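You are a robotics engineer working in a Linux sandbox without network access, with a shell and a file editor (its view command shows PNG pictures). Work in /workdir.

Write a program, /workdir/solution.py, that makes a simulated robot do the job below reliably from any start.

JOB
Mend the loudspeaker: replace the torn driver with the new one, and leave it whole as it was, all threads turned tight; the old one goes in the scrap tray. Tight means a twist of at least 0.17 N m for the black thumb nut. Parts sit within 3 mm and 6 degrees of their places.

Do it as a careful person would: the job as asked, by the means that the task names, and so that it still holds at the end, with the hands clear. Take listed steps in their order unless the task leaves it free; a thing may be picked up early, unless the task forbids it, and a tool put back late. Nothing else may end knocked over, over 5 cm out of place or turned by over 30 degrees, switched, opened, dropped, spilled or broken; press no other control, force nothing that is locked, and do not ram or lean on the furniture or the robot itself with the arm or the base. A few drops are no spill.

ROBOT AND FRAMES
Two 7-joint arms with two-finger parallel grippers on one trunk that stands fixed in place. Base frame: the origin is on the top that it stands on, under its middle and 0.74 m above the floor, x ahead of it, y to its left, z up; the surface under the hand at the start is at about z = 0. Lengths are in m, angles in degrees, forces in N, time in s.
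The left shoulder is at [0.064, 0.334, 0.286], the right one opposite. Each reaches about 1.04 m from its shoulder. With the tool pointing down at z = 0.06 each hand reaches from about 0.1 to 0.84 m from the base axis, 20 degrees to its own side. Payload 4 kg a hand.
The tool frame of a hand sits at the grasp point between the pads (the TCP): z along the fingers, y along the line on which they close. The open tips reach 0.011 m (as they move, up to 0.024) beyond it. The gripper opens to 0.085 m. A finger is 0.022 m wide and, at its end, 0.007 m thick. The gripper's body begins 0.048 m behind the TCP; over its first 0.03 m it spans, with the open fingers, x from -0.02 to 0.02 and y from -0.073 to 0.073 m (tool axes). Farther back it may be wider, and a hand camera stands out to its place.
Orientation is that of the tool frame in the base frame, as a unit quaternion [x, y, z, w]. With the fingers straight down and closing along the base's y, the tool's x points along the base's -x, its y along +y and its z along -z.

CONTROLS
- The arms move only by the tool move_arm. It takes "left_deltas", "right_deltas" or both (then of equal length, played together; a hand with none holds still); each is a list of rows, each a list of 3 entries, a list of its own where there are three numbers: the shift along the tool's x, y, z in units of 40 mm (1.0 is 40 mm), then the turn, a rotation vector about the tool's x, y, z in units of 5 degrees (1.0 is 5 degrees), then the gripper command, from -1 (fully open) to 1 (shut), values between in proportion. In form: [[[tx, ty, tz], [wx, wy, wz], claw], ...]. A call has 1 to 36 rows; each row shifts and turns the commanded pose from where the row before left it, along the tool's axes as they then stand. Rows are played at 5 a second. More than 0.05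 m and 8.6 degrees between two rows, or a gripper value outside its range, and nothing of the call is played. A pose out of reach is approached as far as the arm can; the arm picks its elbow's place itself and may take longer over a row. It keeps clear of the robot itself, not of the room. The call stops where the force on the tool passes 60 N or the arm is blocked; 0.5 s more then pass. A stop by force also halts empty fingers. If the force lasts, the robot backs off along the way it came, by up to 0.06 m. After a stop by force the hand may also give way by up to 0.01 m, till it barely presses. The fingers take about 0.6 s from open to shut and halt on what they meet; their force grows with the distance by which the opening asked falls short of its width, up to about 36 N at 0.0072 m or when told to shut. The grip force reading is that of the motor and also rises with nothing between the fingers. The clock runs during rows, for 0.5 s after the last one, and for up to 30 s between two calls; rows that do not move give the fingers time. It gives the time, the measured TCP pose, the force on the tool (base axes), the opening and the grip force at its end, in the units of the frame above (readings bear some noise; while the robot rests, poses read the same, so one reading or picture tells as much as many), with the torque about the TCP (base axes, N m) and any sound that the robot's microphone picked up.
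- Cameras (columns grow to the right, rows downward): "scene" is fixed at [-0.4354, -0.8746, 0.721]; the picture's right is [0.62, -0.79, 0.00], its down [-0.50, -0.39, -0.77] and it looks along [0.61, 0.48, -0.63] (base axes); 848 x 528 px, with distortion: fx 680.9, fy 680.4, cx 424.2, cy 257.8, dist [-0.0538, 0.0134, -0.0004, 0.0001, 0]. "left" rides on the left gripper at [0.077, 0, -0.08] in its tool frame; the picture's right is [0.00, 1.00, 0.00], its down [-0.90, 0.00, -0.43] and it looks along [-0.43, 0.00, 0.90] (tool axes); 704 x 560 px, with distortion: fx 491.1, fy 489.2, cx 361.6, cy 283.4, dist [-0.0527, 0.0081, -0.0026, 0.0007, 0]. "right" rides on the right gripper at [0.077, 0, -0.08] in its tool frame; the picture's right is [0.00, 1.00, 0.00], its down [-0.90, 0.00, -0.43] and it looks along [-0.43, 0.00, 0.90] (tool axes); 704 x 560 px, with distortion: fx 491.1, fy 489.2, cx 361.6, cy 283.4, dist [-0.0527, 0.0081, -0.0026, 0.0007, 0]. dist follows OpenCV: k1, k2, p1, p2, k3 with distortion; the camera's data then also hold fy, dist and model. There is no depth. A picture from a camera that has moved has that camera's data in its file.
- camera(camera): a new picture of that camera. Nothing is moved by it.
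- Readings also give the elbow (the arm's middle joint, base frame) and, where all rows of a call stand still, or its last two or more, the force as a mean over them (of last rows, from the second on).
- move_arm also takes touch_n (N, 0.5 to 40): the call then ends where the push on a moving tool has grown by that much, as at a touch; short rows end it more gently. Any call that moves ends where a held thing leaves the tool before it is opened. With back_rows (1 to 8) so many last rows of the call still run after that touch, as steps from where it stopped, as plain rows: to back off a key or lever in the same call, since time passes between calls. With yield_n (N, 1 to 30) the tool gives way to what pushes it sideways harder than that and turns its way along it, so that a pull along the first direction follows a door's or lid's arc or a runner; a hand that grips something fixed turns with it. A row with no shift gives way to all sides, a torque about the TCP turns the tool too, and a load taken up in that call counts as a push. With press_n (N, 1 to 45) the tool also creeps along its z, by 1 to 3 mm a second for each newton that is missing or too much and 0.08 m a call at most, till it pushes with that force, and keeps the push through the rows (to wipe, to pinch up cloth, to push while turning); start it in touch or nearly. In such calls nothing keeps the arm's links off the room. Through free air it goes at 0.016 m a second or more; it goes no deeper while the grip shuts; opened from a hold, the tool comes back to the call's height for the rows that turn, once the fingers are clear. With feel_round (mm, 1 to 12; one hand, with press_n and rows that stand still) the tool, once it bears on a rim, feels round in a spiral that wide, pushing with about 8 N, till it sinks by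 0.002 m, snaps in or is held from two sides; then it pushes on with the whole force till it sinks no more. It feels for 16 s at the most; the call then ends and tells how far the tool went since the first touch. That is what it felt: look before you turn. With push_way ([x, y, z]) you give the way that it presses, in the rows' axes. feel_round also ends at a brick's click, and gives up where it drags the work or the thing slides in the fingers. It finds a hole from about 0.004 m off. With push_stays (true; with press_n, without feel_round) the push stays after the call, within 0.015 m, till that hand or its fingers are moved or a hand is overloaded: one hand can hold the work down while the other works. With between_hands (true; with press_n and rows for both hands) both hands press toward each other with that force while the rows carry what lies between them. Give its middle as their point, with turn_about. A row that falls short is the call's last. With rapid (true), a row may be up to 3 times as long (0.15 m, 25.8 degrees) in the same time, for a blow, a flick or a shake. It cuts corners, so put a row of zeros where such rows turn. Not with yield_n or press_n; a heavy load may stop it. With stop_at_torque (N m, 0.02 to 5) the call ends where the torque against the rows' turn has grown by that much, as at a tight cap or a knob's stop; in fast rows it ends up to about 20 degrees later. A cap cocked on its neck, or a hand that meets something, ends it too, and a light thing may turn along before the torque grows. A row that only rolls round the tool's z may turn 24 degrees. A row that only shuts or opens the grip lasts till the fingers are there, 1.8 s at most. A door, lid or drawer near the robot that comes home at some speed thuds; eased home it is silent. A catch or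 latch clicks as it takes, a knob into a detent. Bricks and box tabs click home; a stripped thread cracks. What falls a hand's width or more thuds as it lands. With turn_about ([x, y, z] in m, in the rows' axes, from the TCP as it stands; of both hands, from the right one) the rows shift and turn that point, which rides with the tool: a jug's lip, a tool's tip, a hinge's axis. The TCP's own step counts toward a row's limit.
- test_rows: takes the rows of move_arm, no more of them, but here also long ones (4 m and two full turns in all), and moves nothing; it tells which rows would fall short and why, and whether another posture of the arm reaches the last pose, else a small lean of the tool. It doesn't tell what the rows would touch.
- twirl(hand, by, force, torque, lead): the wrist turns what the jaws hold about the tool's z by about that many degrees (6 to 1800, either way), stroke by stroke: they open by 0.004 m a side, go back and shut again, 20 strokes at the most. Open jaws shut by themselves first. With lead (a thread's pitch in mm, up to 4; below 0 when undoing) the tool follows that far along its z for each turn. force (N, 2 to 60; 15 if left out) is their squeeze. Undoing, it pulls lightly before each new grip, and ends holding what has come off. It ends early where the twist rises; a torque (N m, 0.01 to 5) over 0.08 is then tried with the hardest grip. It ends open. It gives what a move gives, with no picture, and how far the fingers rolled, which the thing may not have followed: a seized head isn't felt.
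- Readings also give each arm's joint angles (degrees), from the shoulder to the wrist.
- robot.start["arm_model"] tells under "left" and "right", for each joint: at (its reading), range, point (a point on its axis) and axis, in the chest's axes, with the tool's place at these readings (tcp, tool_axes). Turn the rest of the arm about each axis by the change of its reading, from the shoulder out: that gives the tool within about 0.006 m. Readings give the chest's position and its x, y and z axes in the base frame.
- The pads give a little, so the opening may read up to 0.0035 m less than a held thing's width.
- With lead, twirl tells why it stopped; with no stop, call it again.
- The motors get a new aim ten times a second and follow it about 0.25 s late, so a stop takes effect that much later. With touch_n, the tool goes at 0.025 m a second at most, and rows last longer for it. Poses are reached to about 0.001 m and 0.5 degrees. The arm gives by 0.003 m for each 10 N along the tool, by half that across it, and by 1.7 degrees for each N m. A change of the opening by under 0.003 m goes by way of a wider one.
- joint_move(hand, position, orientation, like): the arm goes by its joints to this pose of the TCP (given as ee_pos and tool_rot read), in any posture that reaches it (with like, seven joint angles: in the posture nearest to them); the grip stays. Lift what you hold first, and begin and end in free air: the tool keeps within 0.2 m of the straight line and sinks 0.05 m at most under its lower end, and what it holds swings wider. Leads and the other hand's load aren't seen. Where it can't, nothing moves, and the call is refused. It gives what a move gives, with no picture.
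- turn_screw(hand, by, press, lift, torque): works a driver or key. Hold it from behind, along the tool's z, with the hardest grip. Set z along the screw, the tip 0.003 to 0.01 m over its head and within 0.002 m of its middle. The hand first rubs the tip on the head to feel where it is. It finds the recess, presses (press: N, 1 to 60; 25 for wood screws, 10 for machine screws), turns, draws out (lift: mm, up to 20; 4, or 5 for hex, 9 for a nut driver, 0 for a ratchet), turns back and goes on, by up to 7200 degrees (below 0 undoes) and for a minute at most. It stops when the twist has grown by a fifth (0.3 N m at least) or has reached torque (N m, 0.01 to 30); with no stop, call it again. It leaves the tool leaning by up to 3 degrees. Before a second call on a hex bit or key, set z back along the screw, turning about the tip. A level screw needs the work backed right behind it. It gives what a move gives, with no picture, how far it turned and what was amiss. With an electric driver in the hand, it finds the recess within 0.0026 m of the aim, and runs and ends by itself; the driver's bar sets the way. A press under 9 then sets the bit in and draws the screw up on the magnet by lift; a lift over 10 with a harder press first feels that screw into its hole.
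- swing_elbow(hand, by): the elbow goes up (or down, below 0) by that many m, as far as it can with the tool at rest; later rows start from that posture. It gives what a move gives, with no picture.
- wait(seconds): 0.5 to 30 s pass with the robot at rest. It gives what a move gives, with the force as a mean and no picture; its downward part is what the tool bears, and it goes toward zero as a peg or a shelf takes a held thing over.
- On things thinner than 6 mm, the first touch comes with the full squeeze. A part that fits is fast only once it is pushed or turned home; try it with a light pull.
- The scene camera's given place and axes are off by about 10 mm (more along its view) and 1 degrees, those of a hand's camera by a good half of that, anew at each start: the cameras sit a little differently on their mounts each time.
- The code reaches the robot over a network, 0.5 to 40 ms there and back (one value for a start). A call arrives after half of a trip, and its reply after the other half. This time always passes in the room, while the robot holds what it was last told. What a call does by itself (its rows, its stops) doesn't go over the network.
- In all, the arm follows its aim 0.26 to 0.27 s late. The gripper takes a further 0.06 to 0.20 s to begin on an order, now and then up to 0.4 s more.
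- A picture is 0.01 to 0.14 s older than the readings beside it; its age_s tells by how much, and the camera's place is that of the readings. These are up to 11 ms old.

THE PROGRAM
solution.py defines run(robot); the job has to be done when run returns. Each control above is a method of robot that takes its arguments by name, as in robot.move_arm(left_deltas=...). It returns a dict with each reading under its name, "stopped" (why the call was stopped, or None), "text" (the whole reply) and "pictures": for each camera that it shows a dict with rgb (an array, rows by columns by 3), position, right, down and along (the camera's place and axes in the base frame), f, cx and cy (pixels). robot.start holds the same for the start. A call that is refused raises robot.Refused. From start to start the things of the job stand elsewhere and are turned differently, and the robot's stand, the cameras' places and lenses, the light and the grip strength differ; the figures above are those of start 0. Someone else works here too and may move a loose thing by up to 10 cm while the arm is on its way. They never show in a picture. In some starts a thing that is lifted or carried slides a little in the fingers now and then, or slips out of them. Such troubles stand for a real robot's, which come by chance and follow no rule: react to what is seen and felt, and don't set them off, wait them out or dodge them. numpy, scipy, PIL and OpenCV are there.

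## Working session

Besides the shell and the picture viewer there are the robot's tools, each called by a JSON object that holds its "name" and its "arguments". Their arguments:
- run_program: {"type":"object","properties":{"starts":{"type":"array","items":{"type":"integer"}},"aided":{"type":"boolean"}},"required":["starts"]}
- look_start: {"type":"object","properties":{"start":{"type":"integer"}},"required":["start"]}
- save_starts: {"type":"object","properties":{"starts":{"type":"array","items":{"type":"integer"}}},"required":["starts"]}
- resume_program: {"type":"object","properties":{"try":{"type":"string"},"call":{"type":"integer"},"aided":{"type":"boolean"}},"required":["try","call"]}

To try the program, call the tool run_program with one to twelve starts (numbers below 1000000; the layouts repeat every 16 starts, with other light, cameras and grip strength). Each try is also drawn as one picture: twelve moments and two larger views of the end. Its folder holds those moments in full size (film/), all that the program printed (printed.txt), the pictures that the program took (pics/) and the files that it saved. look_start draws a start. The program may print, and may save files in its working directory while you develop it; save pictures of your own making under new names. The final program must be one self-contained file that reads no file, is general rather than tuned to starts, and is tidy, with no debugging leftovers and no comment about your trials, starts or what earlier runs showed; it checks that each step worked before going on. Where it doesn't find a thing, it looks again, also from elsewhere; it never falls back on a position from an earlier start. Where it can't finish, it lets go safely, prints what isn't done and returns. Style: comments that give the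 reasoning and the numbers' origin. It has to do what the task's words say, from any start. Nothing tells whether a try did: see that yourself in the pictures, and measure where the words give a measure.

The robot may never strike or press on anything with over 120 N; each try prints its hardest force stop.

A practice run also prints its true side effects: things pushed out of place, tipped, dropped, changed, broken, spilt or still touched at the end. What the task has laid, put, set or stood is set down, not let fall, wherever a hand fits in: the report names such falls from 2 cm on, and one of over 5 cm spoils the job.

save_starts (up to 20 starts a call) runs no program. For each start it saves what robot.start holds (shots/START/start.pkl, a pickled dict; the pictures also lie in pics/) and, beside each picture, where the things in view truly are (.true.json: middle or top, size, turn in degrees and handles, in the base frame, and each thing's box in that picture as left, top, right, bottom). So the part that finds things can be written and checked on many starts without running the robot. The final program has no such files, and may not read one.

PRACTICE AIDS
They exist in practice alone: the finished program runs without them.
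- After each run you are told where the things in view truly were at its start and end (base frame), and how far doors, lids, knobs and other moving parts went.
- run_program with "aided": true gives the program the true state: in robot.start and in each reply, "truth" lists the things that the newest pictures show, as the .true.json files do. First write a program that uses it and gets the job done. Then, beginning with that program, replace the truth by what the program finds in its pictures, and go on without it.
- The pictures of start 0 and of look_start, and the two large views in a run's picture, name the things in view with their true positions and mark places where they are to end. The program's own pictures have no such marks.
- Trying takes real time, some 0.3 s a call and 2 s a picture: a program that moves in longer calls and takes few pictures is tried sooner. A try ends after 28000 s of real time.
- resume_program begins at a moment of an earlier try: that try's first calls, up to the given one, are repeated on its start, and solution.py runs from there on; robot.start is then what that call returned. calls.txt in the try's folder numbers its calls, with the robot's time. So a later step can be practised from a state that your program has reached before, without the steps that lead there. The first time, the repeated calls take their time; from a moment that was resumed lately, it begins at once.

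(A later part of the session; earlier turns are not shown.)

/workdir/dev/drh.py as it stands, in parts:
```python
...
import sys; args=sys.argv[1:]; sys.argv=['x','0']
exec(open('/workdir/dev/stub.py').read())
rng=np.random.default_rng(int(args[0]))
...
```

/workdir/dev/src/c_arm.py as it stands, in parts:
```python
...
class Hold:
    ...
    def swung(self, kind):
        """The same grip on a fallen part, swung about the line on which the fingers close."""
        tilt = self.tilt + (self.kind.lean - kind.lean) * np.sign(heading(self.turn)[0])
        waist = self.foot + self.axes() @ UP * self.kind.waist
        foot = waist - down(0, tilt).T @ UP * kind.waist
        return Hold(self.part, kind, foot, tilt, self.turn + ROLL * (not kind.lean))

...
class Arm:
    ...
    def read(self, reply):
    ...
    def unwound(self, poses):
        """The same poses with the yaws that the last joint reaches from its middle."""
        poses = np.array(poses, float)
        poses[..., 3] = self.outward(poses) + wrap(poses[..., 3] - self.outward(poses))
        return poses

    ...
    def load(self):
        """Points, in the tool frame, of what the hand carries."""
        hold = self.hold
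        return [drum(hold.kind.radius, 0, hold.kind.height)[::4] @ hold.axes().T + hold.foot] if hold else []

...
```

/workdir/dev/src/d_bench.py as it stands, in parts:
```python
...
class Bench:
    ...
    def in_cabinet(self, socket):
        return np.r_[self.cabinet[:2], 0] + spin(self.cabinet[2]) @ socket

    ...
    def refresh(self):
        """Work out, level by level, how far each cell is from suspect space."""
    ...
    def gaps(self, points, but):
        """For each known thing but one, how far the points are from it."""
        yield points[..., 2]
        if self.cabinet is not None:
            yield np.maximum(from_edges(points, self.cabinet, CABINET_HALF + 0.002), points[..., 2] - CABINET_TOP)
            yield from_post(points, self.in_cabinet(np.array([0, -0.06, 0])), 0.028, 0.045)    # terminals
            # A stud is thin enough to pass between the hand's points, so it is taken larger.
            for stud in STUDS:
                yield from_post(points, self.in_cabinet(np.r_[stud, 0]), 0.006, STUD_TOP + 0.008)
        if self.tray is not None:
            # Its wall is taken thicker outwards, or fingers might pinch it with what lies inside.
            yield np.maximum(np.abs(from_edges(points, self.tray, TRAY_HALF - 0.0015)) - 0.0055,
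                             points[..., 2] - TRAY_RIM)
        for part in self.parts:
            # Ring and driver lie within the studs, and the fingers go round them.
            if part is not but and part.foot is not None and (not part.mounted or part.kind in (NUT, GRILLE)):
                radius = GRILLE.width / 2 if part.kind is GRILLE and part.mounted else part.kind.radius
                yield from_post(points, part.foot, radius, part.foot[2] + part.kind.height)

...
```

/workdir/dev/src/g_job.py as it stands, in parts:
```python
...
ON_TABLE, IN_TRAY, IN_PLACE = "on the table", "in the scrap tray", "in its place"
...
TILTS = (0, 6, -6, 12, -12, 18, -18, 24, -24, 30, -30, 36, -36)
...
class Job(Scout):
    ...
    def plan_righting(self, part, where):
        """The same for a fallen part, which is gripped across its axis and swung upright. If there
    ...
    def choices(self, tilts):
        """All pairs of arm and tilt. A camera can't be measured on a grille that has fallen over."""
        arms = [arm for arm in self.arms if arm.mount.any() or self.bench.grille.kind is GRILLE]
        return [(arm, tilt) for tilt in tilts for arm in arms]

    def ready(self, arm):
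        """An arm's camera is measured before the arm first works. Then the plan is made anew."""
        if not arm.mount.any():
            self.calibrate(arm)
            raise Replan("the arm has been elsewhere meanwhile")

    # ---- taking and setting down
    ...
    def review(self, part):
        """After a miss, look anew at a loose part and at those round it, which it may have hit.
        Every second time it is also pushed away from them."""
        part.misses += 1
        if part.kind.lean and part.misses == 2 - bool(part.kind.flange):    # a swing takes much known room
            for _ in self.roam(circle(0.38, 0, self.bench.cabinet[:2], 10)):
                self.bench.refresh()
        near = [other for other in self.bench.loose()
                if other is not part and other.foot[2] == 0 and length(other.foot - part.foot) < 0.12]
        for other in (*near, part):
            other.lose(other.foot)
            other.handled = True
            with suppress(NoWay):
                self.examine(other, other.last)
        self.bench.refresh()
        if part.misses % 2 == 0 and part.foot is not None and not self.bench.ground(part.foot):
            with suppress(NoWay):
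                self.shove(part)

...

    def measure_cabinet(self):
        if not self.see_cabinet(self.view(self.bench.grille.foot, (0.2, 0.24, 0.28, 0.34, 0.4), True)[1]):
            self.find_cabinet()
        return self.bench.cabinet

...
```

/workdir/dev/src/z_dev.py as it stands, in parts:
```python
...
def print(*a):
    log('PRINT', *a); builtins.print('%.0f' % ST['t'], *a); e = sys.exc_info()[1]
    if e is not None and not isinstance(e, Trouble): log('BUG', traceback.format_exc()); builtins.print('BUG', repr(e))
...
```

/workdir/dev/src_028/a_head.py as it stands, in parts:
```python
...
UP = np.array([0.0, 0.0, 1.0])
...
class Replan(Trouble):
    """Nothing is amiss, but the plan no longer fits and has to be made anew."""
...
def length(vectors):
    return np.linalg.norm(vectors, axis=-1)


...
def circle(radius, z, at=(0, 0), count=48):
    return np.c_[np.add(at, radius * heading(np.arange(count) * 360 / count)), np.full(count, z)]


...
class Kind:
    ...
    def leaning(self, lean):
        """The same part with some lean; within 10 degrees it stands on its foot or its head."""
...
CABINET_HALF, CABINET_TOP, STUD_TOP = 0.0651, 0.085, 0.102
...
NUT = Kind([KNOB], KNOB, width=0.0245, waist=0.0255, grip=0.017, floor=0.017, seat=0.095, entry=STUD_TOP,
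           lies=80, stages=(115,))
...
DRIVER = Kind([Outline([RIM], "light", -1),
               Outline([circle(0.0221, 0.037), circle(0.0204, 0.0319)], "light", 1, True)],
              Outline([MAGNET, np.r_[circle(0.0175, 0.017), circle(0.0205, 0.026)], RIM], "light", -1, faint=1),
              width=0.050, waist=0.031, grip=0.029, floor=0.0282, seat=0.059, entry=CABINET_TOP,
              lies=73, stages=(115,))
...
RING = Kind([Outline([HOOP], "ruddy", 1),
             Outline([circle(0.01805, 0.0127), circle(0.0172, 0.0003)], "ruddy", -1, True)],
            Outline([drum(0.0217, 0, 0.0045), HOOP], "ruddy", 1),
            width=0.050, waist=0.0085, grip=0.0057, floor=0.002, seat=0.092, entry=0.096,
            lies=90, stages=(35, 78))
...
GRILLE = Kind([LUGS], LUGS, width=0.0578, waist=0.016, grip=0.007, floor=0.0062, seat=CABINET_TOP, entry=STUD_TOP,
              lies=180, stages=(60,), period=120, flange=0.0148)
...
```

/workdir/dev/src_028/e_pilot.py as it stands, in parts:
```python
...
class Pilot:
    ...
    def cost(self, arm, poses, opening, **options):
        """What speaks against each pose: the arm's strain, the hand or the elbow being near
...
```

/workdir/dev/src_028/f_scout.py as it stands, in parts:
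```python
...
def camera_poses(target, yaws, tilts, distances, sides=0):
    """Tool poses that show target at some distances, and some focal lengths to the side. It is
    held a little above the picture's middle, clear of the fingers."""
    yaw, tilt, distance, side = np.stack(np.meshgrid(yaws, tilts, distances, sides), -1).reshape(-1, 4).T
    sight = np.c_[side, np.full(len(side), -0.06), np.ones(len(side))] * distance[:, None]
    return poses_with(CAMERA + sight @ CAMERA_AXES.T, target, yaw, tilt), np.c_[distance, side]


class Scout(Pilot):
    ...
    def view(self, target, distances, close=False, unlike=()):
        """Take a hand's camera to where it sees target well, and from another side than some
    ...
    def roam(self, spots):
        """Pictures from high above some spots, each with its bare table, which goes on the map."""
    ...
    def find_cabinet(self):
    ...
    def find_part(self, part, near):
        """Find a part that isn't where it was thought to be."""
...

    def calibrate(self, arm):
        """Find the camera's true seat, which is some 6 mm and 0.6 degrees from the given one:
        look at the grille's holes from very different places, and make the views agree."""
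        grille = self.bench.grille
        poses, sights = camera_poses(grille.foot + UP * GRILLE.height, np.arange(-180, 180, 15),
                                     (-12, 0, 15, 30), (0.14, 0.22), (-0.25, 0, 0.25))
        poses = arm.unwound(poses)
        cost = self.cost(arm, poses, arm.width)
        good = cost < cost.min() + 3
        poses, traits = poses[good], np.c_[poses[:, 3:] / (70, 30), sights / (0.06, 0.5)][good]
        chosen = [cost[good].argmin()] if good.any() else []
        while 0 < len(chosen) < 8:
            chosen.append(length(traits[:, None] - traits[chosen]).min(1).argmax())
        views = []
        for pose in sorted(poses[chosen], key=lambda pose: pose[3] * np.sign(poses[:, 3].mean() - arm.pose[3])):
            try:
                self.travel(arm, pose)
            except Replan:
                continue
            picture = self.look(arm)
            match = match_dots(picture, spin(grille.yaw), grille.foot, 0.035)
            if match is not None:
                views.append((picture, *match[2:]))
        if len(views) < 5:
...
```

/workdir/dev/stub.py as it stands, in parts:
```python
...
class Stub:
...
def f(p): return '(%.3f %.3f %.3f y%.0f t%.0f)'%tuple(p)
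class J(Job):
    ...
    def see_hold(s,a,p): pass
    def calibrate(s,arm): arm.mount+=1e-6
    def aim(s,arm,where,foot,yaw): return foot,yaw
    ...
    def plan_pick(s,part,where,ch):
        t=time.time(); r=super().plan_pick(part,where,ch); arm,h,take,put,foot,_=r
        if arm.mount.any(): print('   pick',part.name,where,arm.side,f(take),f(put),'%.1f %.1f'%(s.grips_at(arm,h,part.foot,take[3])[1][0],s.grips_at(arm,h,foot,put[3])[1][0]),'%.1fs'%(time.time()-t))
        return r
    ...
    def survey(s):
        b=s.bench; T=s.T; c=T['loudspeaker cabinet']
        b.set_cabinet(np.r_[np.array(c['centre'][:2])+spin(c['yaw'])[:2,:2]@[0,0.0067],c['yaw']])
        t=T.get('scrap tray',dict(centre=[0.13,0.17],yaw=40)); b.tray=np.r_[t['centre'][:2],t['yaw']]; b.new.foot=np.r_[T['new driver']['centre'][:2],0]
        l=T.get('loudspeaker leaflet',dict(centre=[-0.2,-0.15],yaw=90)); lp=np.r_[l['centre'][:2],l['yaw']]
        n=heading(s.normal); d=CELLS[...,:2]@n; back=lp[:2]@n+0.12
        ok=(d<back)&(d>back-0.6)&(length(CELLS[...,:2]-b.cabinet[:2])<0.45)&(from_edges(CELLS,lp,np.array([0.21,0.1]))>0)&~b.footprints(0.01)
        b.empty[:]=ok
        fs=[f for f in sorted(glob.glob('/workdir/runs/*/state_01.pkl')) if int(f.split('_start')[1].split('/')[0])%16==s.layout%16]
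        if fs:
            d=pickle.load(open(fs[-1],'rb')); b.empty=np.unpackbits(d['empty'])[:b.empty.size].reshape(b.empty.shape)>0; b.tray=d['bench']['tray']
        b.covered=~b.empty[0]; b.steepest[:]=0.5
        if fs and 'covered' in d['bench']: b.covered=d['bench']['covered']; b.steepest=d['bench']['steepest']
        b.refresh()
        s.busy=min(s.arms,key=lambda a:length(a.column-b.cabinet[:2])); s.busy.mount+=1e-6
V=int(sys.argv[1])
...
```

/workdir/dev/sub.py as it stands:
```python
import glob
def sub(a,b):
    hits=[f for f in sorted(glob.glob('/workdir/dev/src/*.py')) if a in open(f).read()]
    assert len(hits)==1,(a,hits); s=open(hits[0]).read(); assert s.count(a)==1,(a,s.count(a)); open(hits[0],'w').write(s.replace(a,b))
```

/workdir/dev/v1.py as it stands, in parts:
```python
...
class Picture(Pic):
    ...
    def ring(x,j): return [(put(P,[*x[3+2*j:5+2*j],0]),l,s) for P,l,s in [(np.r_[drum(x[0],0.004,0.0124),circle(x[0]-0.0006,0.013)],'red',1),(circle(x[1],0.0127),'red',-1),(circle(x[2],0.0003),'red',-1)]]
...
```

```bash
cd /workdir; python3 - <<'E'
exec(open('/workdir/dev/sub.py').read())
sub('''            # Ring and driver lie within the studs, and the fingers go round them.
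            if part is not but and part.foot is not None and (not part.mounted or part.kind in (NUT, GRILLE)):
''','''            under_grille = self.grille.mounted and part.mounted and part.kind in (RING, DRIVER)
            if part is not but and part.foot is not None and not under_grille:
''')
sub('''        """After a miss, look anew at a loose part and at those round it, which it may have hit.
        Every second time it is also pushed away from them."""
        part.misses += 1
        if part.kind.lean and part.misses == 2 - bool(part.kind.flange):    # a swing takes much known room
            for _ in self.roam(circle(0.38, 0, self.bench.cabinet[:2], 10)):
                self.bench.refresh()
''','''        """After a miss, look anew at a loose part and at what is round it, which it may have hit.
        Every second time it is also pushed away from that. The third time more of the table is
        mapped, for room to swing a fallen part."""
        part.misses += 1
        if length(part.foot[:2] - self.bench.cabinet[:2]) < 0.13:
            self.measure_cabinet()
        if part.kind.lean and part.misses == 3:
            for _ in self.roam(circle(0.38, 0, self.bench.cabinet[:2], 10)):
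                self.bench.refresh()
''')
sub('''self.view(self.bench.grille.foot, (0.2, 0.24, 0.28, 0.34, 0.4), True)[1]):
''','''self.view(top, (0.2, 0.24, 0.28, 0.34, 0.4), True)[1]):
''')
sub('''    def measure_cabinet(self):
''','''    def measure_cabinet(self):
        top = self.bench.in_cabinet(UP * CABINET_TOP)
''')
sub('''    def calibrate(self, arm):
        """Find the camera's true seat, which is some 6 mm and 0.6 degrees from the given one:
        look at the grille's holes from very different places, and make the views agree."""
        grille = self.bench.grille
        poses, sights''','''    def viewpoints(self, arm):
        """Eight poses, as unlike as they can be, from which an arm sees the grille's holes; or none."""
        grille = self.bench.grille
        if grille.foot is None or grille.kind is not GRILLE:
            return []
        poses, sights''')
sub('''        poses, traits = poses[good], np.c_[poses[:, 3:] / (70, 30), sights / (0.06, 0.5)][good]
        chosen = [cost[good].argmin()] if good.any() else []
        while 0 < len(chosen) < 8:
            chosen.append(length(traits[:, None] - traits[chosen]).min(1).argmax())
        views = []
        for pose in sorted(poses[chosen], key=lambda pose: pose[3] * np.sign(poses[:, 3].mean() - arm.pose[3])):
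''','''        if good.sum() < 8:
            return []
        poses, traits = poses[good], np.c_[poses[:, 3:] / (70, 30), sights / (0.06, 0.5)][good]
        chosen = [cost[good].argmin()]
        while len(chosen) < 8:
            chosen.append(length(traits[:, None] - traits[chosen]).min(1).argmax())
        return sorted(poses[chosen], key=lambda pose: pose[3] * np.sign(poses[:, 3].mean() - arm.pose[3]))

    def calibrate(self, arm):
        """Find the camera's true seat, which is some 6 mm and 0.6 degrees from the given one:
        look at the grille's holes from very different places, and make the views agree."""
        grille, views = self.bench.grille, []
        for pose in self.viewpoints(arm):
''')
sub('''        """All pairs of arm and tilt. A camera can't be measured on a grille that has fallen over."""
        arms = [arm for arm in self.arms if arm.mount.any() or self.bench.grille.kind is GRILLE]
''','''        """All pairs of a tilt and an arm whose camera has been measured, or can be."""
        arms = [arm for arm in self.arms if arm.mount.any() or self.viewpoints(arm)]
''')
sub('''        if not arm.mount.any():
            self.calibrate(arm)
            raise Replan("the arm has been elsewhere meanwhile")
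''','''        grille = self.bench.grille
        if not arm.mount.any():
            try:
                self.calibrate(arm)
            except Trouble:    # the grille may have been moved
                self.find_cabinet() if grille.mounted else self.find_part(grille, grille.foot)
                raise
            raise Replan("the arm has been elsewhere meanwhile")
''')
sub('''                self.find_cabinet() if grille.mounted else self.find_part(grille, grille.foot)
''','''                if grille.mounted:
                    self.find_cabinet()
                else:
                    self.find_part(grille, grille.foot)
''')
s=open('dev/stub.py').read()
s=s.replace("    def calibrate(s,arm): arm.mount+=1e-6","""    def calibrate(s,arm): s.count(arm); arm.mount+=1e-6
    def count(s,arm):
        g=s.bench.grille; ps=arm.unwound(camera_poses(g.foot + UP * GRILLE.height, np.arange(-180, 180, 15),(-12, 0, 15, 30), (0.14, 0.22), (-0.25, 0, 0.25))[0]); c=s.cost(arm,ps,arm.width)
        print('   calib',arm.side,g.mounted,(c<c.min()+3).sum(),'%.1f'%c.min(),len(s.viewpoints(arm)))""")
s=s.replace("s.busy.mount+=1e-6","s.busy.mount+=1e-6; s.count(s.busy)")
open('dev/stub.py','w').write(s)
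E
(python3 dev/stub.py 0 0 1 2 3 4 5 6 7 > /tmp/a.txt 2>&1 & python3 dev/stub.py 0 8 9 10 11 12 13 14 15 > /tmp/b.txt 2>&1; wait); cat /tmp/a.txt /tmp/b.txt | grep -e layout -e Trying -e Error -e calib -e mended | tr '\n' ' ' | sed 's/layout/\nlayout/g; s/  */ /g'
```

```text
layout 0 calib right True 312 0.0 8 The loudspeaker is mended. 
layout 1 calib right True 225 0.0 8 calib left True 312 0.1 8 The loudspeaker is mended. 
layout 2 calib right True 174 0.2 8 calib left True 304 0.1 8 The loudspeaker is mended. 
layout 3 calib right True 173 0.2 8 calib left True 292 0.1 8 The loudspeaker is mended. 
layout 4 calib right True 231 0.2 8 calib left True 301 0.0 8 The loudspeaker is mended. 
layout 5 calib left True 287 0.0 8 calib right True 374 0.0 8 The loudspeaker is mended. 
layout 6 calib right True 156 0.2 8 calib left True 266 0.1 8 The loudspeaker is mended. 
layout 7 calib right True 179 0.2 8 calib left True 130 0.2 8 The loudspeaker is mended. 
layout 8 calib right True 358 0.0 8 The loudspeaker is mended. 
layout 9 calib right True 200 0.2 8 calib left True 283 0.0 8 The loudspeaker is mended. 
layout 10 calib right True 288 0.0 8 calib left True 337 0.0 8 The loudspeaker is mended. 
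layout 11 calib right True 229 0.0 8 calib left True 290 0.1 8 The loudspeaker is mended. 
layout 12 calib right True 249 0.1 8 calib left True 345 0.0 8 The loudspeaker is mended. 
layout 13 calib right True 285 0.0 8 calib left True 313 0.0 8 The loudspeaker is mended. 
layout 14 calib right True 266 0.0 8 calib left True 343 0.0 8 The loudspeaker is mended. 
layout 15 calib right True 241 0.1 8 calib left True 335 0.0 8 The loudspeaker is mended. 
```

```bash
cd /workdir; python3 - <<'E'
exec(open('/workdir/dev/sub.py').read())
sub("        if good.sum() < 8:\n","        if good.sum() < 20:    # so few would be too much alike\n")
E
cat > /tmp/t.py <<'E'
import sys; sys.argv=['x','0']
exec(open('/workdir/dev/stub.py').read())
def setup(st):
    r=Stub(st%16); j=J(r); r.job=j
    d=load(f'/workdir/runs/029_start{st}/state_99.pkl'); b=j.bench; b.__dict__.update(d['bench']); b.empty=np.unpackbits(d['empty'])[:b.empty.size].reshape(b.empty.shape)>0
    for p,v in zip(b.parts,d['parts']): p.mounted,p.foot,p.yaw,p.undone=v
    for a,v in zip(j.arms,d['arms']): a.mount=v[0]
    j.busy=j.arms[d['busy']=='right']; return r,j,b
r,j,b=setup(304); part=b.new; part.kind=DRIVER.leaning(180); b.refresh(); print([a.side for a,_ in j.choices([0])])
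for k in range(6):
    arm,hold,take,put,foot,end=j.plan_righting(part,ON_TABLE); print(arm.side,f(take),f(put),end.lean)
    part.shifts = part.shifts + 1 if end.lean and end is part.kind else 0
    h=hold.swung(end); part.foot=foot; part.yaw=put[3]+h.turn
    if not end.lean: break
    part.kind=end if end.lean in (180,end.lies) else end.leaning(end.lies); b.refresh()
r,j,b=setup(313); b.ring.foot=np.array([.2404,-.2291,.085]); b.refresh(); print(b.cabinet); j.plan_pick(b.ring,ON_TABLE,j.choices(TILTS))
E
python3 /tmp/t.py
```

```text
['right']
right (0.282 -0.347 0.024 y105 t-48) (0.167 -0.880 0.039 y0 t17) 115
right (0.189 -0.880 0.037 y-180 t36) (0.225 -0.212 0.043 y60 t-37) 0
[  0.24  -0.28 306.3 ]
   pick the spacer ring on the table right (0.240 -0.227 0.111 y95 t-6) (0.362 -0.561 0.026 y-40 t-6) 1.7 0.5 1.3s
```

```bash
cd /workdir; cat dev/src/[a-y]_*.py > solution.py; python3 dev/lint.py; cp -r dev/src dev/src_030
```

```text
2398 lines
```

{"name": "run_program", "arguments": {"starts": [320,321,323,324,325,326,327,329,347,332,334,335]}}

```text
start 320: the program ran to its end; ended at 2200 s after 1185 calls; force stops 0; side effects: none; picture: runs/030_start320/film.png
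truly, at the start (base frame, m): loudspeaker cabinet middle [0.023, -0.55, 0.051], turned -91.0 degrees; new driver middle [0.156, -0.381, 0.019], turned -56.0 degrees; round grille middle [0.038, -0.551, 0.097], turned -91.0 degrees; black thumb nut middle [0.074, -0.551, 0.104], turned -91.0 degrees; black thumb nut middle [0.007, -0.588, 0.104], turned -91.0 degrees; black thumb nut middle [0.008, -0.512, 0.104], turned -91.0 degrees; scrap tray top [0.184, -0.562, 0.004], turned 98.0 degrees; loudspeaker leaflet middle [0.4, -0.416, 0.133], turned -97.0 degrees; scrap tray middle [0.184, -0.562, 0.013], turned 98.0 degrees
truly, at the end (base frame, m): loudspeaker cabinet middle [0.022, -0.55, 0.051], turned -91.0 degrees; round grille middle [0.038, -0.551, 0.097], turned -91.0 degrees; black thumb nut middle [0.073, -0.551, 0.104], turned 27.0 degrees; black thumb nut middle [0.006, -0.588, 0.104], turned -25.0 degrees; black thumb nut middle [0.007, -0.512, 0.104], turned 159.0 degrees; torn driver middle [0.182, -0.562, 0.023], turned -117.0 degrees; scrap tray top [0.184, -0.562, 0.004], turned 98.0 degrees; scrap tray middle [0.184, -0.562, 0.013], turned 98.0 degrees; orange finger middle [0.19, 0.265, 0.037], turned -90.0 degrees; slotted parts holder middle [0.275, 0.22, 0.012], turned -90.0 degrees; loudspeaker leaflet middle [0.4, -0.416, 0.133], turned -97.0 degrees; wrist camera middle [0.14, 0.1, 0.014], turned -90.0 degrees
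Trying to put the spacer ring on the table: it left the fingers
Trying to screw on nut 1: nut 1 has slid in the fingers
Tightened nut 1 to 0.22 N m.
Tightened nut 2 to 0.20 N m.
Tightened nut 3 to 0.23 N m.
The loudspeaker is mended.

start 321: the program ran to its end; ended at 2136 s after 1080 calls; force stops 0; side effects: none; picture: runs/030_start321/film.png
truly, at the start (base frame, m): loudspeaker cabinet middle [0.156, -0.2, 0.051], turned -98.0 degrees; new driver middle [0.291, -0.581, 0.019], turned -74.0 degrees; round grille middle [0.172, -0.202, 0.097], turned -98.0 degrees; black thumb nut middle [0.206, -0.207, 0.104], turned -98.0 degrees; black thumb nut middle [0.136, -0.235, 0.104], turned -98.0 degrees; black thumb nut middle [0.147, -0.16, 0.104], turned -98.0 degrees; scrap tray top [0.423, -0.513, 0.004], turned 22.0 degrees; scrap tray middle [0.423, -0.513, 0.013], turned 22.0 degrees; loudspeaker leaflet middle [0.518, -0.136, 0.133], turned -53.0 degrees
truly, at the end (base frame, m): loudspeaker cabinet middle [0.157, -0.2, 0.051], turned -98.0 degrees; round grille middle [0.173, -0.202, 0.097], turned -98.0 degrees; black thumb nut middle [0.208, -0.207, 0.104], turned 26.0 degrees; black thumb nut middle [0.137, -0.236, 0.104], turned 43.0 degrees; black thumb nut middle [0.148, -0.16, 0.104], turned 71.0 degrees; torn driver middle [0.424, -0.516, 0.023], turned -137.0 degrees; scrap tray top [0.423, -0.513, 0.004], turned 22.0 degrees; scrap tray middle [0.423, -0.513, 0.013], turned 22.0 degrees; loudspeaker leaflet middle [0.518, -0.136, 0.133], turned -53.0 degrees
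Tightened nut 1 to 0.23 N m.
Tightened nut 2 to 0.24 N m.
Tightened nut 3 to 0.21 N m.
The loudspeaker is mended.

start 323: the program ran to its end; ended at 1898 s after 870 calls; force stops 0; side effects: none; picture: runs/030_start323/film.png
truly, at the start (base frame, m): loudspeaker cabinet middle [0.207, -0.256, 0.051], turned -101.0 degrees; new driver middle [0.265, -0.481, 0.019], turned 165.0 degrees; round grille middle [0.222, -0.259, 0.097], turned -101.0 degrees; black thumb nut middle [0.257, -0.266, 0.104], turned -101.0 degrees; black thumb nut middle [0.185, -0.291, 0.104], turned -101.0 degrees; black thumb nut middle [0.199, -0.216, 0.104], turned -101.0 degrees; scrap tray top [0.407, -0.414, 0.004], turned 83.0 degrees; loudspeaker leaflet middle [0.5, -0.138, 0.133], turned -39.0 degrees; scrap tray middle [0.407, -0.414, 0.013], turned 83.0 degrees
truly, at the end (base frame, m): loudspeaker cabinet middle [0.206, -0.257, 0.051], turned -102.0 degrees; round grille middle [0.221, -0.26, 0.097], turned -101.0 degrees; black thumb nut middle [0.256, -0.267, 0.104], turned 0.0 degrees; black thumb nut middle [0.183, -0.291, 0.104], turned -16.0 degrees; black thumb nut middle [0.199, -0.217, 0.104], turned 76.0 degrees; torn driver middle [0.406, -0.415, 0.023], turned 40.0 degrees; scrap tray top [0.407, -0.414, 0.004], turned 83.0 degrees; loudspeaker leaflet middle [0.5, -0.138, 0.133], turned -39.0 degrees; scrap tray middle [0.407, -0.414, 0.013], turned 83.0 degrees
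Tightened nut 1 to 0.29 N m.
Tightened nut 2 to 0.30 N m.
Tightened nut 3 to 0.29 N m.
The loudspeaker is mended.

start 324: the program ran to its end; ended at 1854 s after 920 calls; force stops 0; side effects: none; picture: runs/030_start324/film.png
truly, at the start (base frame, m): loudspeaker cabinet middle [0.222, -0.246, 0.051], turned -114.0 degrees; new driver middle [0.188, -0.437, 0.019], turned 138.0 degrees; round grille middle [0.236, -0.252, 0.097], turned -114.0 degrees; black thumb nut middle [0.268, -0.266, 0.104], turned -114.0 degrees; black thumb nut middle [0.192, -0.274, 0.104], turned -114.0 degrees; black thumb nut middle [0.223, -0.205, 0.104], turned -114.0 degrees; scrap tray top [0.383, -0.399, 0.004], turned 143.0 degrees; loudspeaker leaflet middle [0.472, -0.185, 0.133], turned -46.0 degrees; scrap tray middle [0.383, -0.399, 0.013], turned 143.0 degrees
truly, at the end (base frame, m): loudspeaker cabinet middle [0.221, -0.244, 0.051], turned -115.0 degrees; round grille middle [0.235, -0.25, 0.097], turned -116.0 degrees; black thumb nut middle [0.267, -0.266, 0.104], turned -13.0 degrees; black thumb nut middle [0.191, -0.272, 0.104], turned -33.0 degrees; black thumb nut middle [0.223, -0.203, 0.104], turned 120.0 degrees; torn driver middle [0.383, -0.399, 0.023], turned -108.0 degrees; scrap tray top [0.383, -0.399, 0.004], turned 143.0 degrees; loudspeaker leaflet middle [0.472, -0.185, 0.133], turned -46.0 degrees; scrap tray middle [0.383, -0.399, 0.013], turned 143.0 degrees
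Tightened nut 1 to 0.22 N m.
Tightened nut 2 to 0.23 N m.
Tightened nut 3 to 0.21 N m.
The loudspeaker is mended.

start 325: the program ran to its end; ended at 2081 s after 985 calls; force stops 0; side effects: none; picture: runs/030_start325/film.png
truly, at the start (base frame, m): loudspeaker cabinet middle [0.161, 0.154, 0.051], turned 77.0 degrees; new driver middle [0.016, 0.11, 0.019], turned -139.0 degrees; round grille middle [0.146, 0.157, 0.097], turned 77.0 degrees; black thumb nut middle [0.111, 0.165, 0.104], turned 77.0 degrees; black thumb nut middle [0.184, 0.187, 0.104], turned 77.0 degrees; black thumb nut middle [0.167, 0.113, 0.104], turned 77.0 degrees; scrap tray middle [0.223, 0.416, 0.013], turned -60.0 degrees
truly, at the end (base frame, m): loudspeaker cabinet middle [0.162, 0.153, 0.051], turned 76.0 degrees; round grille middle [0.147, 0.156, 0.097], turned 76.0 degrees; black thumb nut middle [0.112, 0.165, 0.104], turned 82.0 degrees; black thumb nut middle [0.185, 0.186, 0.104], turned 180.0 degrees; black thumb nut middle [0.167, 0.112, 0.104], turned -134.0 degrees; torn driver middle [0.224, 0.417, 0.023], turned 67.0 degrees; scrap tray top [0.223, 0.416, 0.004], turned -60.0 degrees; loudspeaker leaflet middle [-0.172, 0.105, 0.133], turned 91.0 degrees; scrap tray middle [0.223, 0.416, 0.013], turned -60.0 degrees
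Trying to screw on nut 1: nut 1 has slid in the fingers
Tightened nut 1 to 0.27 N m.
Trying to screw on nut 2: nut 2 is not in the fingers
Tightened nut 2 to 0.31 N m.
Tightened nut 3 to 0.29 N m.
The loudspeaker is mended.

start 326: the program ran to its end; ended at 2054 s after 966 calls; force stops 0; side effects: none; picture: runs/030_start326/film.png
truly, at the start (base frame, m): loudspeaker cabinet middle [0.209, -0.282, 0.051], turned -52.0 degrees; new driver middle [0.23, -0.502, 0.019], turned -67.0 degrees; round grille middle [0.221, -0.273, 0.097], turned -52.0 degrees; black thumb nut middle [0.249, -0.251, 0.104], turned -52.0 degrees; black thumb nut middle [0.221, -0.322, 0.104], turned -52.0 degrees; black thumb nut middle [0.173, -0.262, 0.104], turned -52.0 degrees; scrap tray top [0.382, -0.382, 0.004], turned -45.0 degrees; loudspeaker leaflet middle [0.341, -0.016, 0.133], turned -44.0 degrees; scrap tray middle [0.382, -0.382, 0.013], turned -45.0 degrees
truly, at the end (base frame, m): loudspeaker cabinet middle [0.21, -0.281, 0.051], turned -52.0 degrees; round grille middle [0.222, -0.272, 0.097], turned -52.0 degrees; black thumb nut middle [0.25, -0.249, 0.104], turned 83.0 degrees; black thumb nut middle [0.222, -0.32, 0.104], turned 146.0 degrees; black thumb nut middle [0.175, -0.26, 0.104], turned -55.0 degrees; torn driver middle [0.381, -0.383, 0.023], turned -11.0 degrees; scrap tray top [0.382, -0.382, 0.004], turned -45.0 degrees; loudspeaker leaflet middle [0.341, -0.016, 0.133], turned -44.0 degrees; scrap tray middle [0.382, -0.382, 0.013], turned -45.0 degrees
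Tightened nut 1 to 0.36 N m.
Tightened nut 2 to 0.28 N m.
Trying to screw on nut 3: nut 3 has slid in the fingers
Tightened nut 3 to 0.30 N m.
The loudspeaker is mended.

start 327: the program ran to its end; ended at 1996 s after 992 calls; force stops 0; side effects: none; picture: runs/030_start327/film.png
truly, at the start (base frame, m): loudspeaker cabinet middle [0.228, -0.359, 0.051], turned -61.0 degrees; new driver middle [0.335, -0.569, 0.019], turned 21.0 degrees; round grille middle [0.242, -0.351, 0.097], turned -61.0 degrees; black thumb nut middle [0.273, -0.334, 0.104], turned -61.0 degrees; black thumb nut middle [0.234, -0.399, 0.104], turned -61.0 degrees; black thumb nut middle [0.197, -0.333, 0.104], turned -61.0 degrees; scrap tray top [0.453, -0.452, 0.004], turned -45.0 degrees; loudspeaker leaflet middle [0.405, -0.11, 0.133], turned -34.0 degrees; scrap tray middle [0.453, -0.452, 0.013], turned -45.0 degrees
truly, at the end (base frame, m): loudspeaker cabinet middle [0.229, -0.357, 0.051], turned -61.0 degrees; round grille middle [0.242, -0.35, 0.097], turned -61.0 degrees; black thumb nut middle [0.273, -0.333, 0.104], turned 51.0 degrees; black thumb nut middle [0.234, -0.398, 0.104], turned -47.0 degrees; black thumb nut middle [0.197, -0.332, 0.104], turned -65.0 degrees; torn driver middle [0.456, -0.451, 0.023], turned -63.0 degrees; scrap tray top [0.453, -0.453, 0.004], turned -45.0 degrees; loudspeaker leaflet middle [0.405, -0.11, 0.133], turned -34.0 degrees; scrap tray middle [0.453, -0.453, 0.013], turned -45.0 degrees
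Tightened nut 1 to 0.24 N m.
Tightened nut 2 to 0.25 N m.
Tightened nut 3 to 0.30 N m.
The loudspeaker is mended.

start 329: the program ran to its end; ended at 2094 s after 1015 calls; force stops 0; side effects: none; picture: runs/030_start329/film.png
truly, at the start (base frame, m): loudspeaker cabinet middle [0.232, -0.284, 0.051], turned -54.0 degrees; new driver middle [0.262, -0.516, 0.019], turned -11.0 degrees; round grille middle [0.244, -0.275, 0.097], turned -54.0 degrees; black thumb nut middle [0.273, -0.254, 0.104], turned -54.0 degrees; black thumb nut middle [0.242, -0.324, 0.104], turned -54.0 degrees; black thumb nut middle [0.197, -0.262, 0.104], turned -54.0 degrees; scrap tray top [0.391, -0.425, 0.004], turned 159.0 degrees; loudspeaker leaflet middle [0.509, -0.19, 0.133], turned -46.0 degrees; scrap tray middle [0.391, -0.425, 0.013], turned 159.0 degrees
truly, at the end (base frame, m): loudspeaker cabinet middle [0.232, -0.285, 0.051], turned -54.0 degrees; round grille middle [0.245, -0.276, 0.097], turned -54.0 degrees; black thumb nut middle [0.273, -0.255, 0.104], turned 125.0 degrees; black thumb nut middle [0.242, -0.325, 0.104], turned 11.0 degrees; black thumb nut middle [0.197, -0.263, 0.104], turned 25.0 degrees; torn driver middle [0.391, -0.424, 0.023], turned 8.0 degrees; scrap tray top [0.391, -0.425, 0.004], turned 159.0 degrees; loudspeaker leaflet middle [0.509, -0.19, 0.133], turned -46.0 degrees; scrap tray middle [0.391, -0.425, 0.013], turned 159.0 degrees
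Tightened nut 1 to 0.25 N m.
Tightened nut 2 to 0.21 N m.
Tightened nut 3 to 0.23 N m.
The loudspeaker is mended.

start 347: the program ran to its end; ended at 2133 s after 1066 calls; force stops 0; side effects: none; picture: runs/030_start347/film.png
truly, at the start (base frame, m): loudspeaker cabinet middle [0.096, -0.167, 0.051], turned 144.0 degrees; new driver middle [0.168, 0.041, 0.019], turned 89.0 degrees; round grille middle [0.087, -0.18, 0.097], turned 144.0 degrees; black thumb nut middle [0.066, -0.208, 0.104], turned 144.0 degrees; black thumb nut middle [0.074, -0.132, 0.104], turned 144.0 degrees; black thumb nut middle [0.136, -0.177, 0.104], turned 144.0 degrees; scrap tray top [0.126, 0.169, 0.004], turned 37.0 degrees; red end stop middle [0.22, -0.62, 0.007], turned 90.0 degrees; red end stop middle [0.22, -0.68, 0.007], turned 90.0 degrees
truly, at the end (base frame, m): loudspeaker cabinet middle [0.095, -0.166, 0.051], turned 144.0 degrees; round grille middle [0.086, -0.18, 0.097], turned 144.0 degrees; black thumb nut middle [0.065, -0.208, 0.104], turned -143.0 degrees; black thumb nut middle [0.073, -0.132, 0.104], turned -153.0 degrees; black thumb nut middle [0.135, -0.176, 0.104], turned -131.0 degrees; torn driver middle [0.128, 0.166, 0.023], turned 75.0 degrees; scrap tray top [0.126, 0.169, 0.004], turned 37.0 degrees; loudspeaker leaflet middle [-0.207, -0.167, 0.133], turned 95.0 degrees; gripper leaflet middle [-0.209, -0.99, 0.133], turned 90.0 degrees; scrap tray middle [0.126, 0.169, 0.013], turned 37.0 degrees; camera bracket middle [-0.025, -0.73, 0.045], turned 90.0 degrees; green circuit card middle [-0.024, -0.805, 0.031], turned 90.0 degrees
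Tightened nut 1 to 0.26 N m.
Tightened nut 2 to 0.27 N m.
Tightened nut 3 to 0.24 N m.
The loudspeaker is mended.

start 332: the program ran to its end; ended at 1957 s after 962 calls; force stops 0; side effects: none; picture: runs/030_start332/film.png
truly, at the start (base frame, m): loudspeaker cabinet middle [0.239, -0.253, 0.051], turned -41.0 degrees; new driver middle [0.155, -0.367, 0.019], turned 93.0 degrees; round grille middle [0.249, -0.241, 0.097], turned -41.0 degrees; black thumb nut middle [0.273, -0.214, 0.104], turned -41.0 degrees; black thumb nut middle [0.258, -0.289, 0.104], turned -41.0 degrees; black thumb nut middle [0.201, -0.239, 0.104], turned -41.0 degrees; scrap tray top [0.382, -0.382, 0.004], turned -45.0 degrees; loudspeaker leaflet middle [0.373, -0.022, 0.133], turned -36.0 degrees; scrap tray middle [0.382, -0.382, 0.013], turned -45.0 degrees
truly, at the end (base frame, m): loudspeaker cabinet middle [0.239, -0.252, 0.051], turned -41.0 degrees; round grille middle [0.25, -0.241, 0.097], turned -41.0 degrees; black thumb nut middle [0.273, -0.214, 0.104], turned -58.0 degrees; black thumb nut middle [0.258, -0.289, 0.104], turned 69.0 degrees; black thumb nut middle [0.201, -0.238, 0.104], turned 54.0 degrees; torn driver middle [0.382, -0.381, 0.023], turned -12.0 degrees; scrap tray top [0.382, -0.382, 0.004], turned -45.0 degrees; loudspeaker leaflet middle [0.373, -0.022, 0.133], turned -36.0 degrees; scrap tray middle [0.382, -0.382, 0.013], turned -45.0 degrees
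Tightened nut 1 to 0.28 N m.
Tightened nut 2 to 0.23 N m.
Tightened nut 3 to 0.23 N m.
The loudspeaker is mended.

start 334: the program ran to its end; ended at 2069 s after 1024 calls; force stops 0; side effects: none; picture: runs/030_start334/film.png
truly, at the start (base frame, m): loudspeaker cabinet middle [0.251, -0.267, 0.051], turned 0.0 degrees; new driver middle [0.308, -0.566, 0.019], turned 108.0 degrees; round grille middle [0.251, -0.251, 0.097], turned 0.0 degrees; black thumb nut middle [0.251, -0.216, 0.104], turned 0.0 degrees; black thumb nut middle [0.289, -0.282, 0.104], turned 0.0 degrees; black thumb nut middle [0.213, -0.282, 0.104], turned 0.0 degrees; scrap tray top [0.39, -0.419, 0.004], turned -57.0 degrees; loudspeaker leaflet middle [0.499, -0.113, 0.133], turned -60.0 degrees; scrap tray middle [0.39, -0.419, 0.013], turned -57.0 degrees
truly, at the end (base frame, m): loudspeaker cabinet middle [0.25, -0.267, 0.051], turned 0.0 degrees; round grille middle [0.25, -0.252, 0.097], turned 0.0 degrees; black thumb nut middle [0.249, -0.216, 0.104], turned 36.0 degrees; black thumb nut middle [0.288, -0.282, 0.104], turned 107.0 degrees; black thumb nut middle [0.212, -0.283, 0.104], turned -106.0 degrees; torn driver middle [0.391, -0.419, 0.023], turned 26.0 degrees; scrap tray top [0.39, -0.419, 0.004], turned -57.0 degrees; loudspeaker leaflet middle [0.499, -0.113, 0.133], turned -60.0 degrees; scrap tray middle [0.39, -0.419, 0.013], turned -57.0 degrees
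Tightened nut 1 to 0.23 N m.
Trying to screw on nut 2: nut 2 has slid in the fingers
Trying to screw on nut 2: nut 2 has slid in the fingers
Tightened nut 2 to 0.25 N m.
Tightened nut 3 to 0.26 N m.
The loudspeaker is mended.

start 335: the program ran to its end; ended at 2022 s after 1004 calls; force stops 0; side effects: none; picture: runs/030_start335/film.png
truly, at the start (base frame, m): loudspeaker cabinet middle [0.236, -0.25, 0.051], turned -98.0 degrees; new driver middle [0.374, -0.647, 0.019], turned 60.0 degrees; round grille middle [0.251, -0.252, 0.097], turned -98.0 degrees; black thumb nut middle [0.286, -0.257, 0.104], turned -98.0 degrees; black thumb nut middle [0.215, -0.285, 0.104], turned -98.0 degrees; black thumb nut middle [0.226, -0.21, 0.104], turned -98.0 degrees; scrap tray top [0.444, -0.4, 0.004], turned -154.0 degrees; loudspeaker leaflet middle [0.533, -0.177, 0.133], turned -40.0 degrees; scrap tray middle [0.444, -0.4, 0.013], turned -154.0 degrees
truly, at the end (base frame, m): loudspeaker cabinet middle [0.236, -0.25, 0.051], turned -98.0 degrees; round grille middle [0.251, -0.252, 0.097], turned -98.0 degrees; black thumb nut middle [0.287, -0.257, 0.104], turned 75.0 degrees; black thumb nut middle [0.216, -0.286, 0.104], turned -101.0 degrees; black thumb nut middle [0.226, -0.21, 0.104], turned -1.0 degrees; torn driver middle [0.444, -0.401, 0.023], turned 27.0 degrees; scrap tray top [0.444, -0.4, 0.004], turned -154.0 degrees; loudspeaker leaflet middle [0.533, -0.177, 0.133], turned -40.0 degrees; scrap tray middle [0.444, -0.4, 0.013], turned -154.0 degrees
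Trying to screw on nut 1: nut 1 has slid in the fingers
Tightened nut 1 to 0.23 N m.
Tightened nut 2 to 0.20 N m.
Tightened nut 3 to 0.21 N m.
The loudspeaker is mended.
```

```bash
cd /workdir; cp solution.py dev/solution_030.py; python3 dev/chk.py 030; cmp solution.py runs/030_start320/solution.py && echo same; grep -n -e "open(" -e "pickle" -e "truth" -e "DEV" solution.py | head
```

```text
same
```

View /tmp/chk.png

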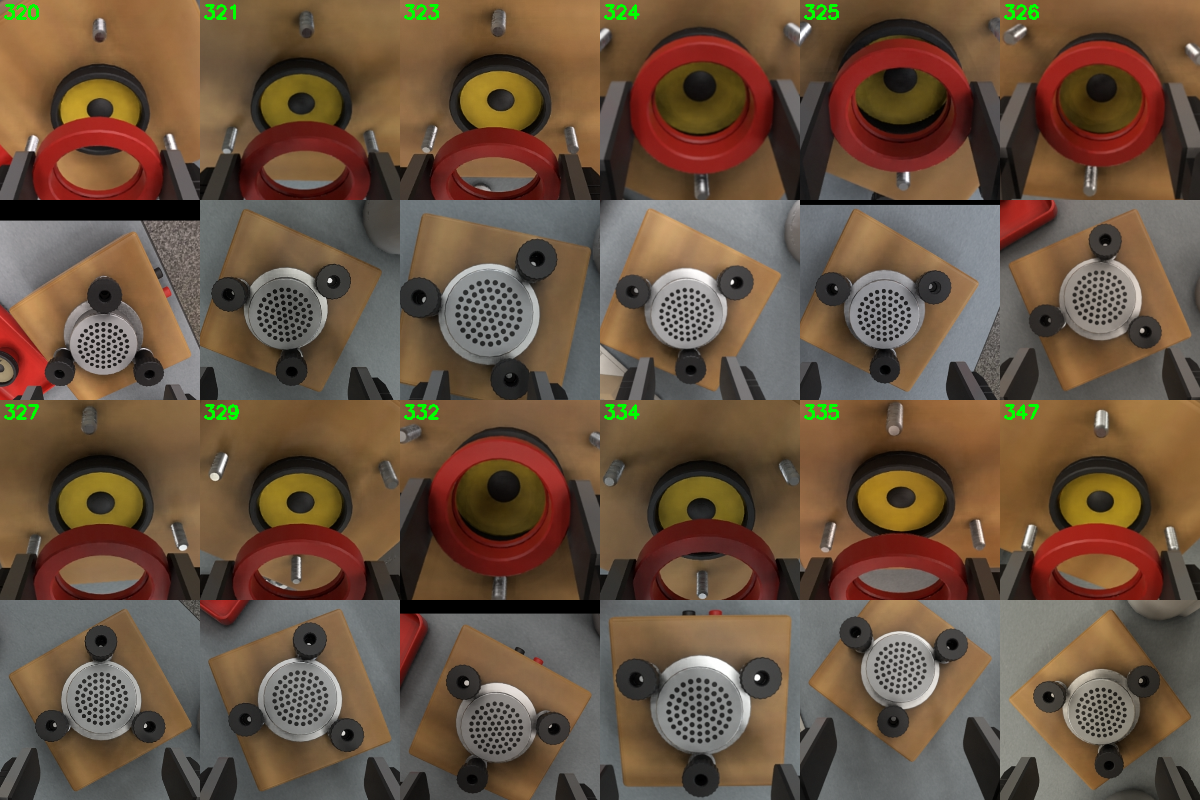

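View /workdir/runs/030_start320/film.png

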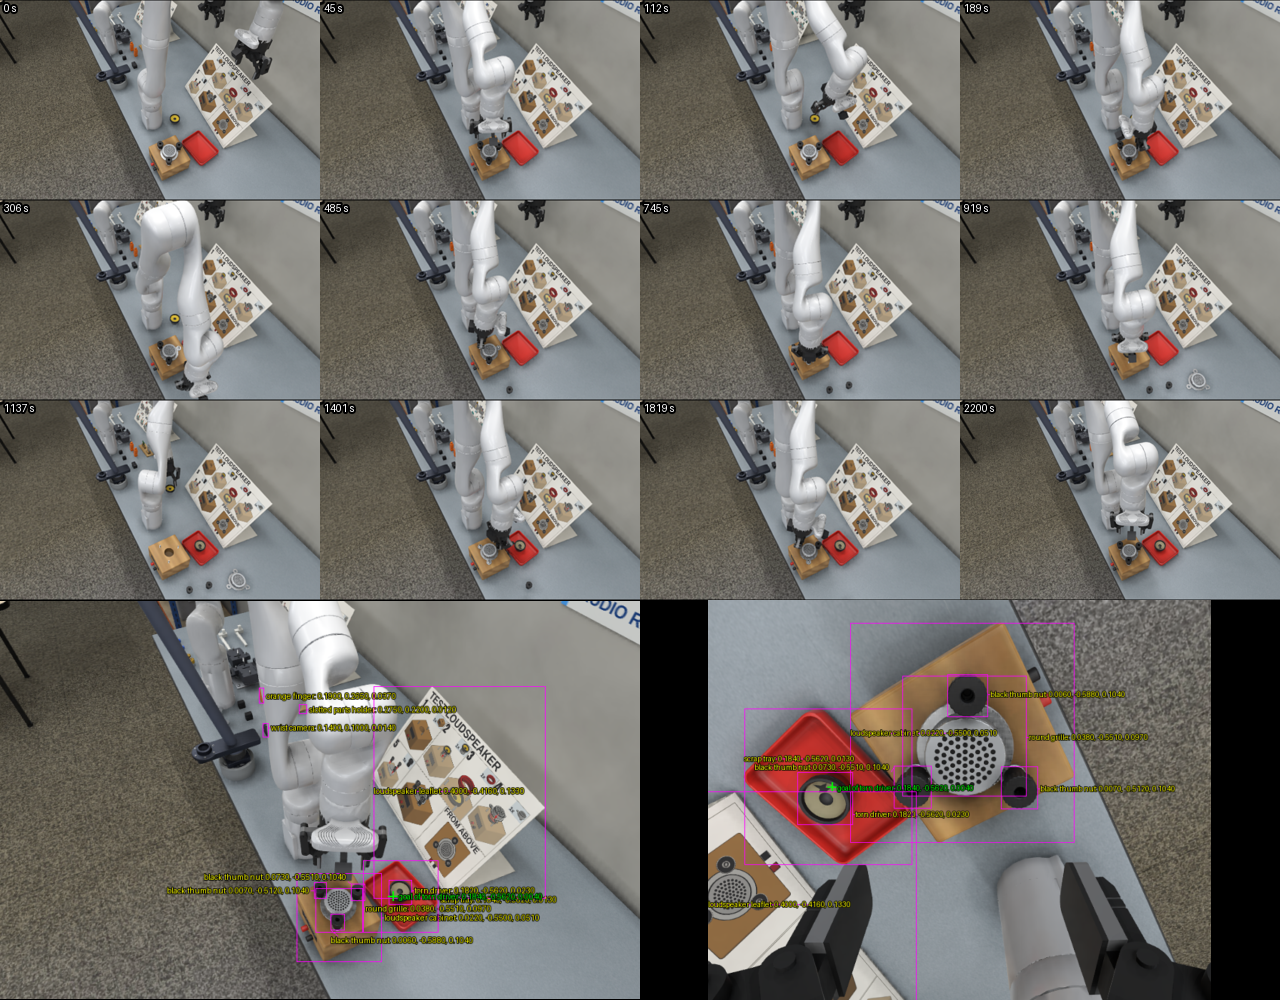

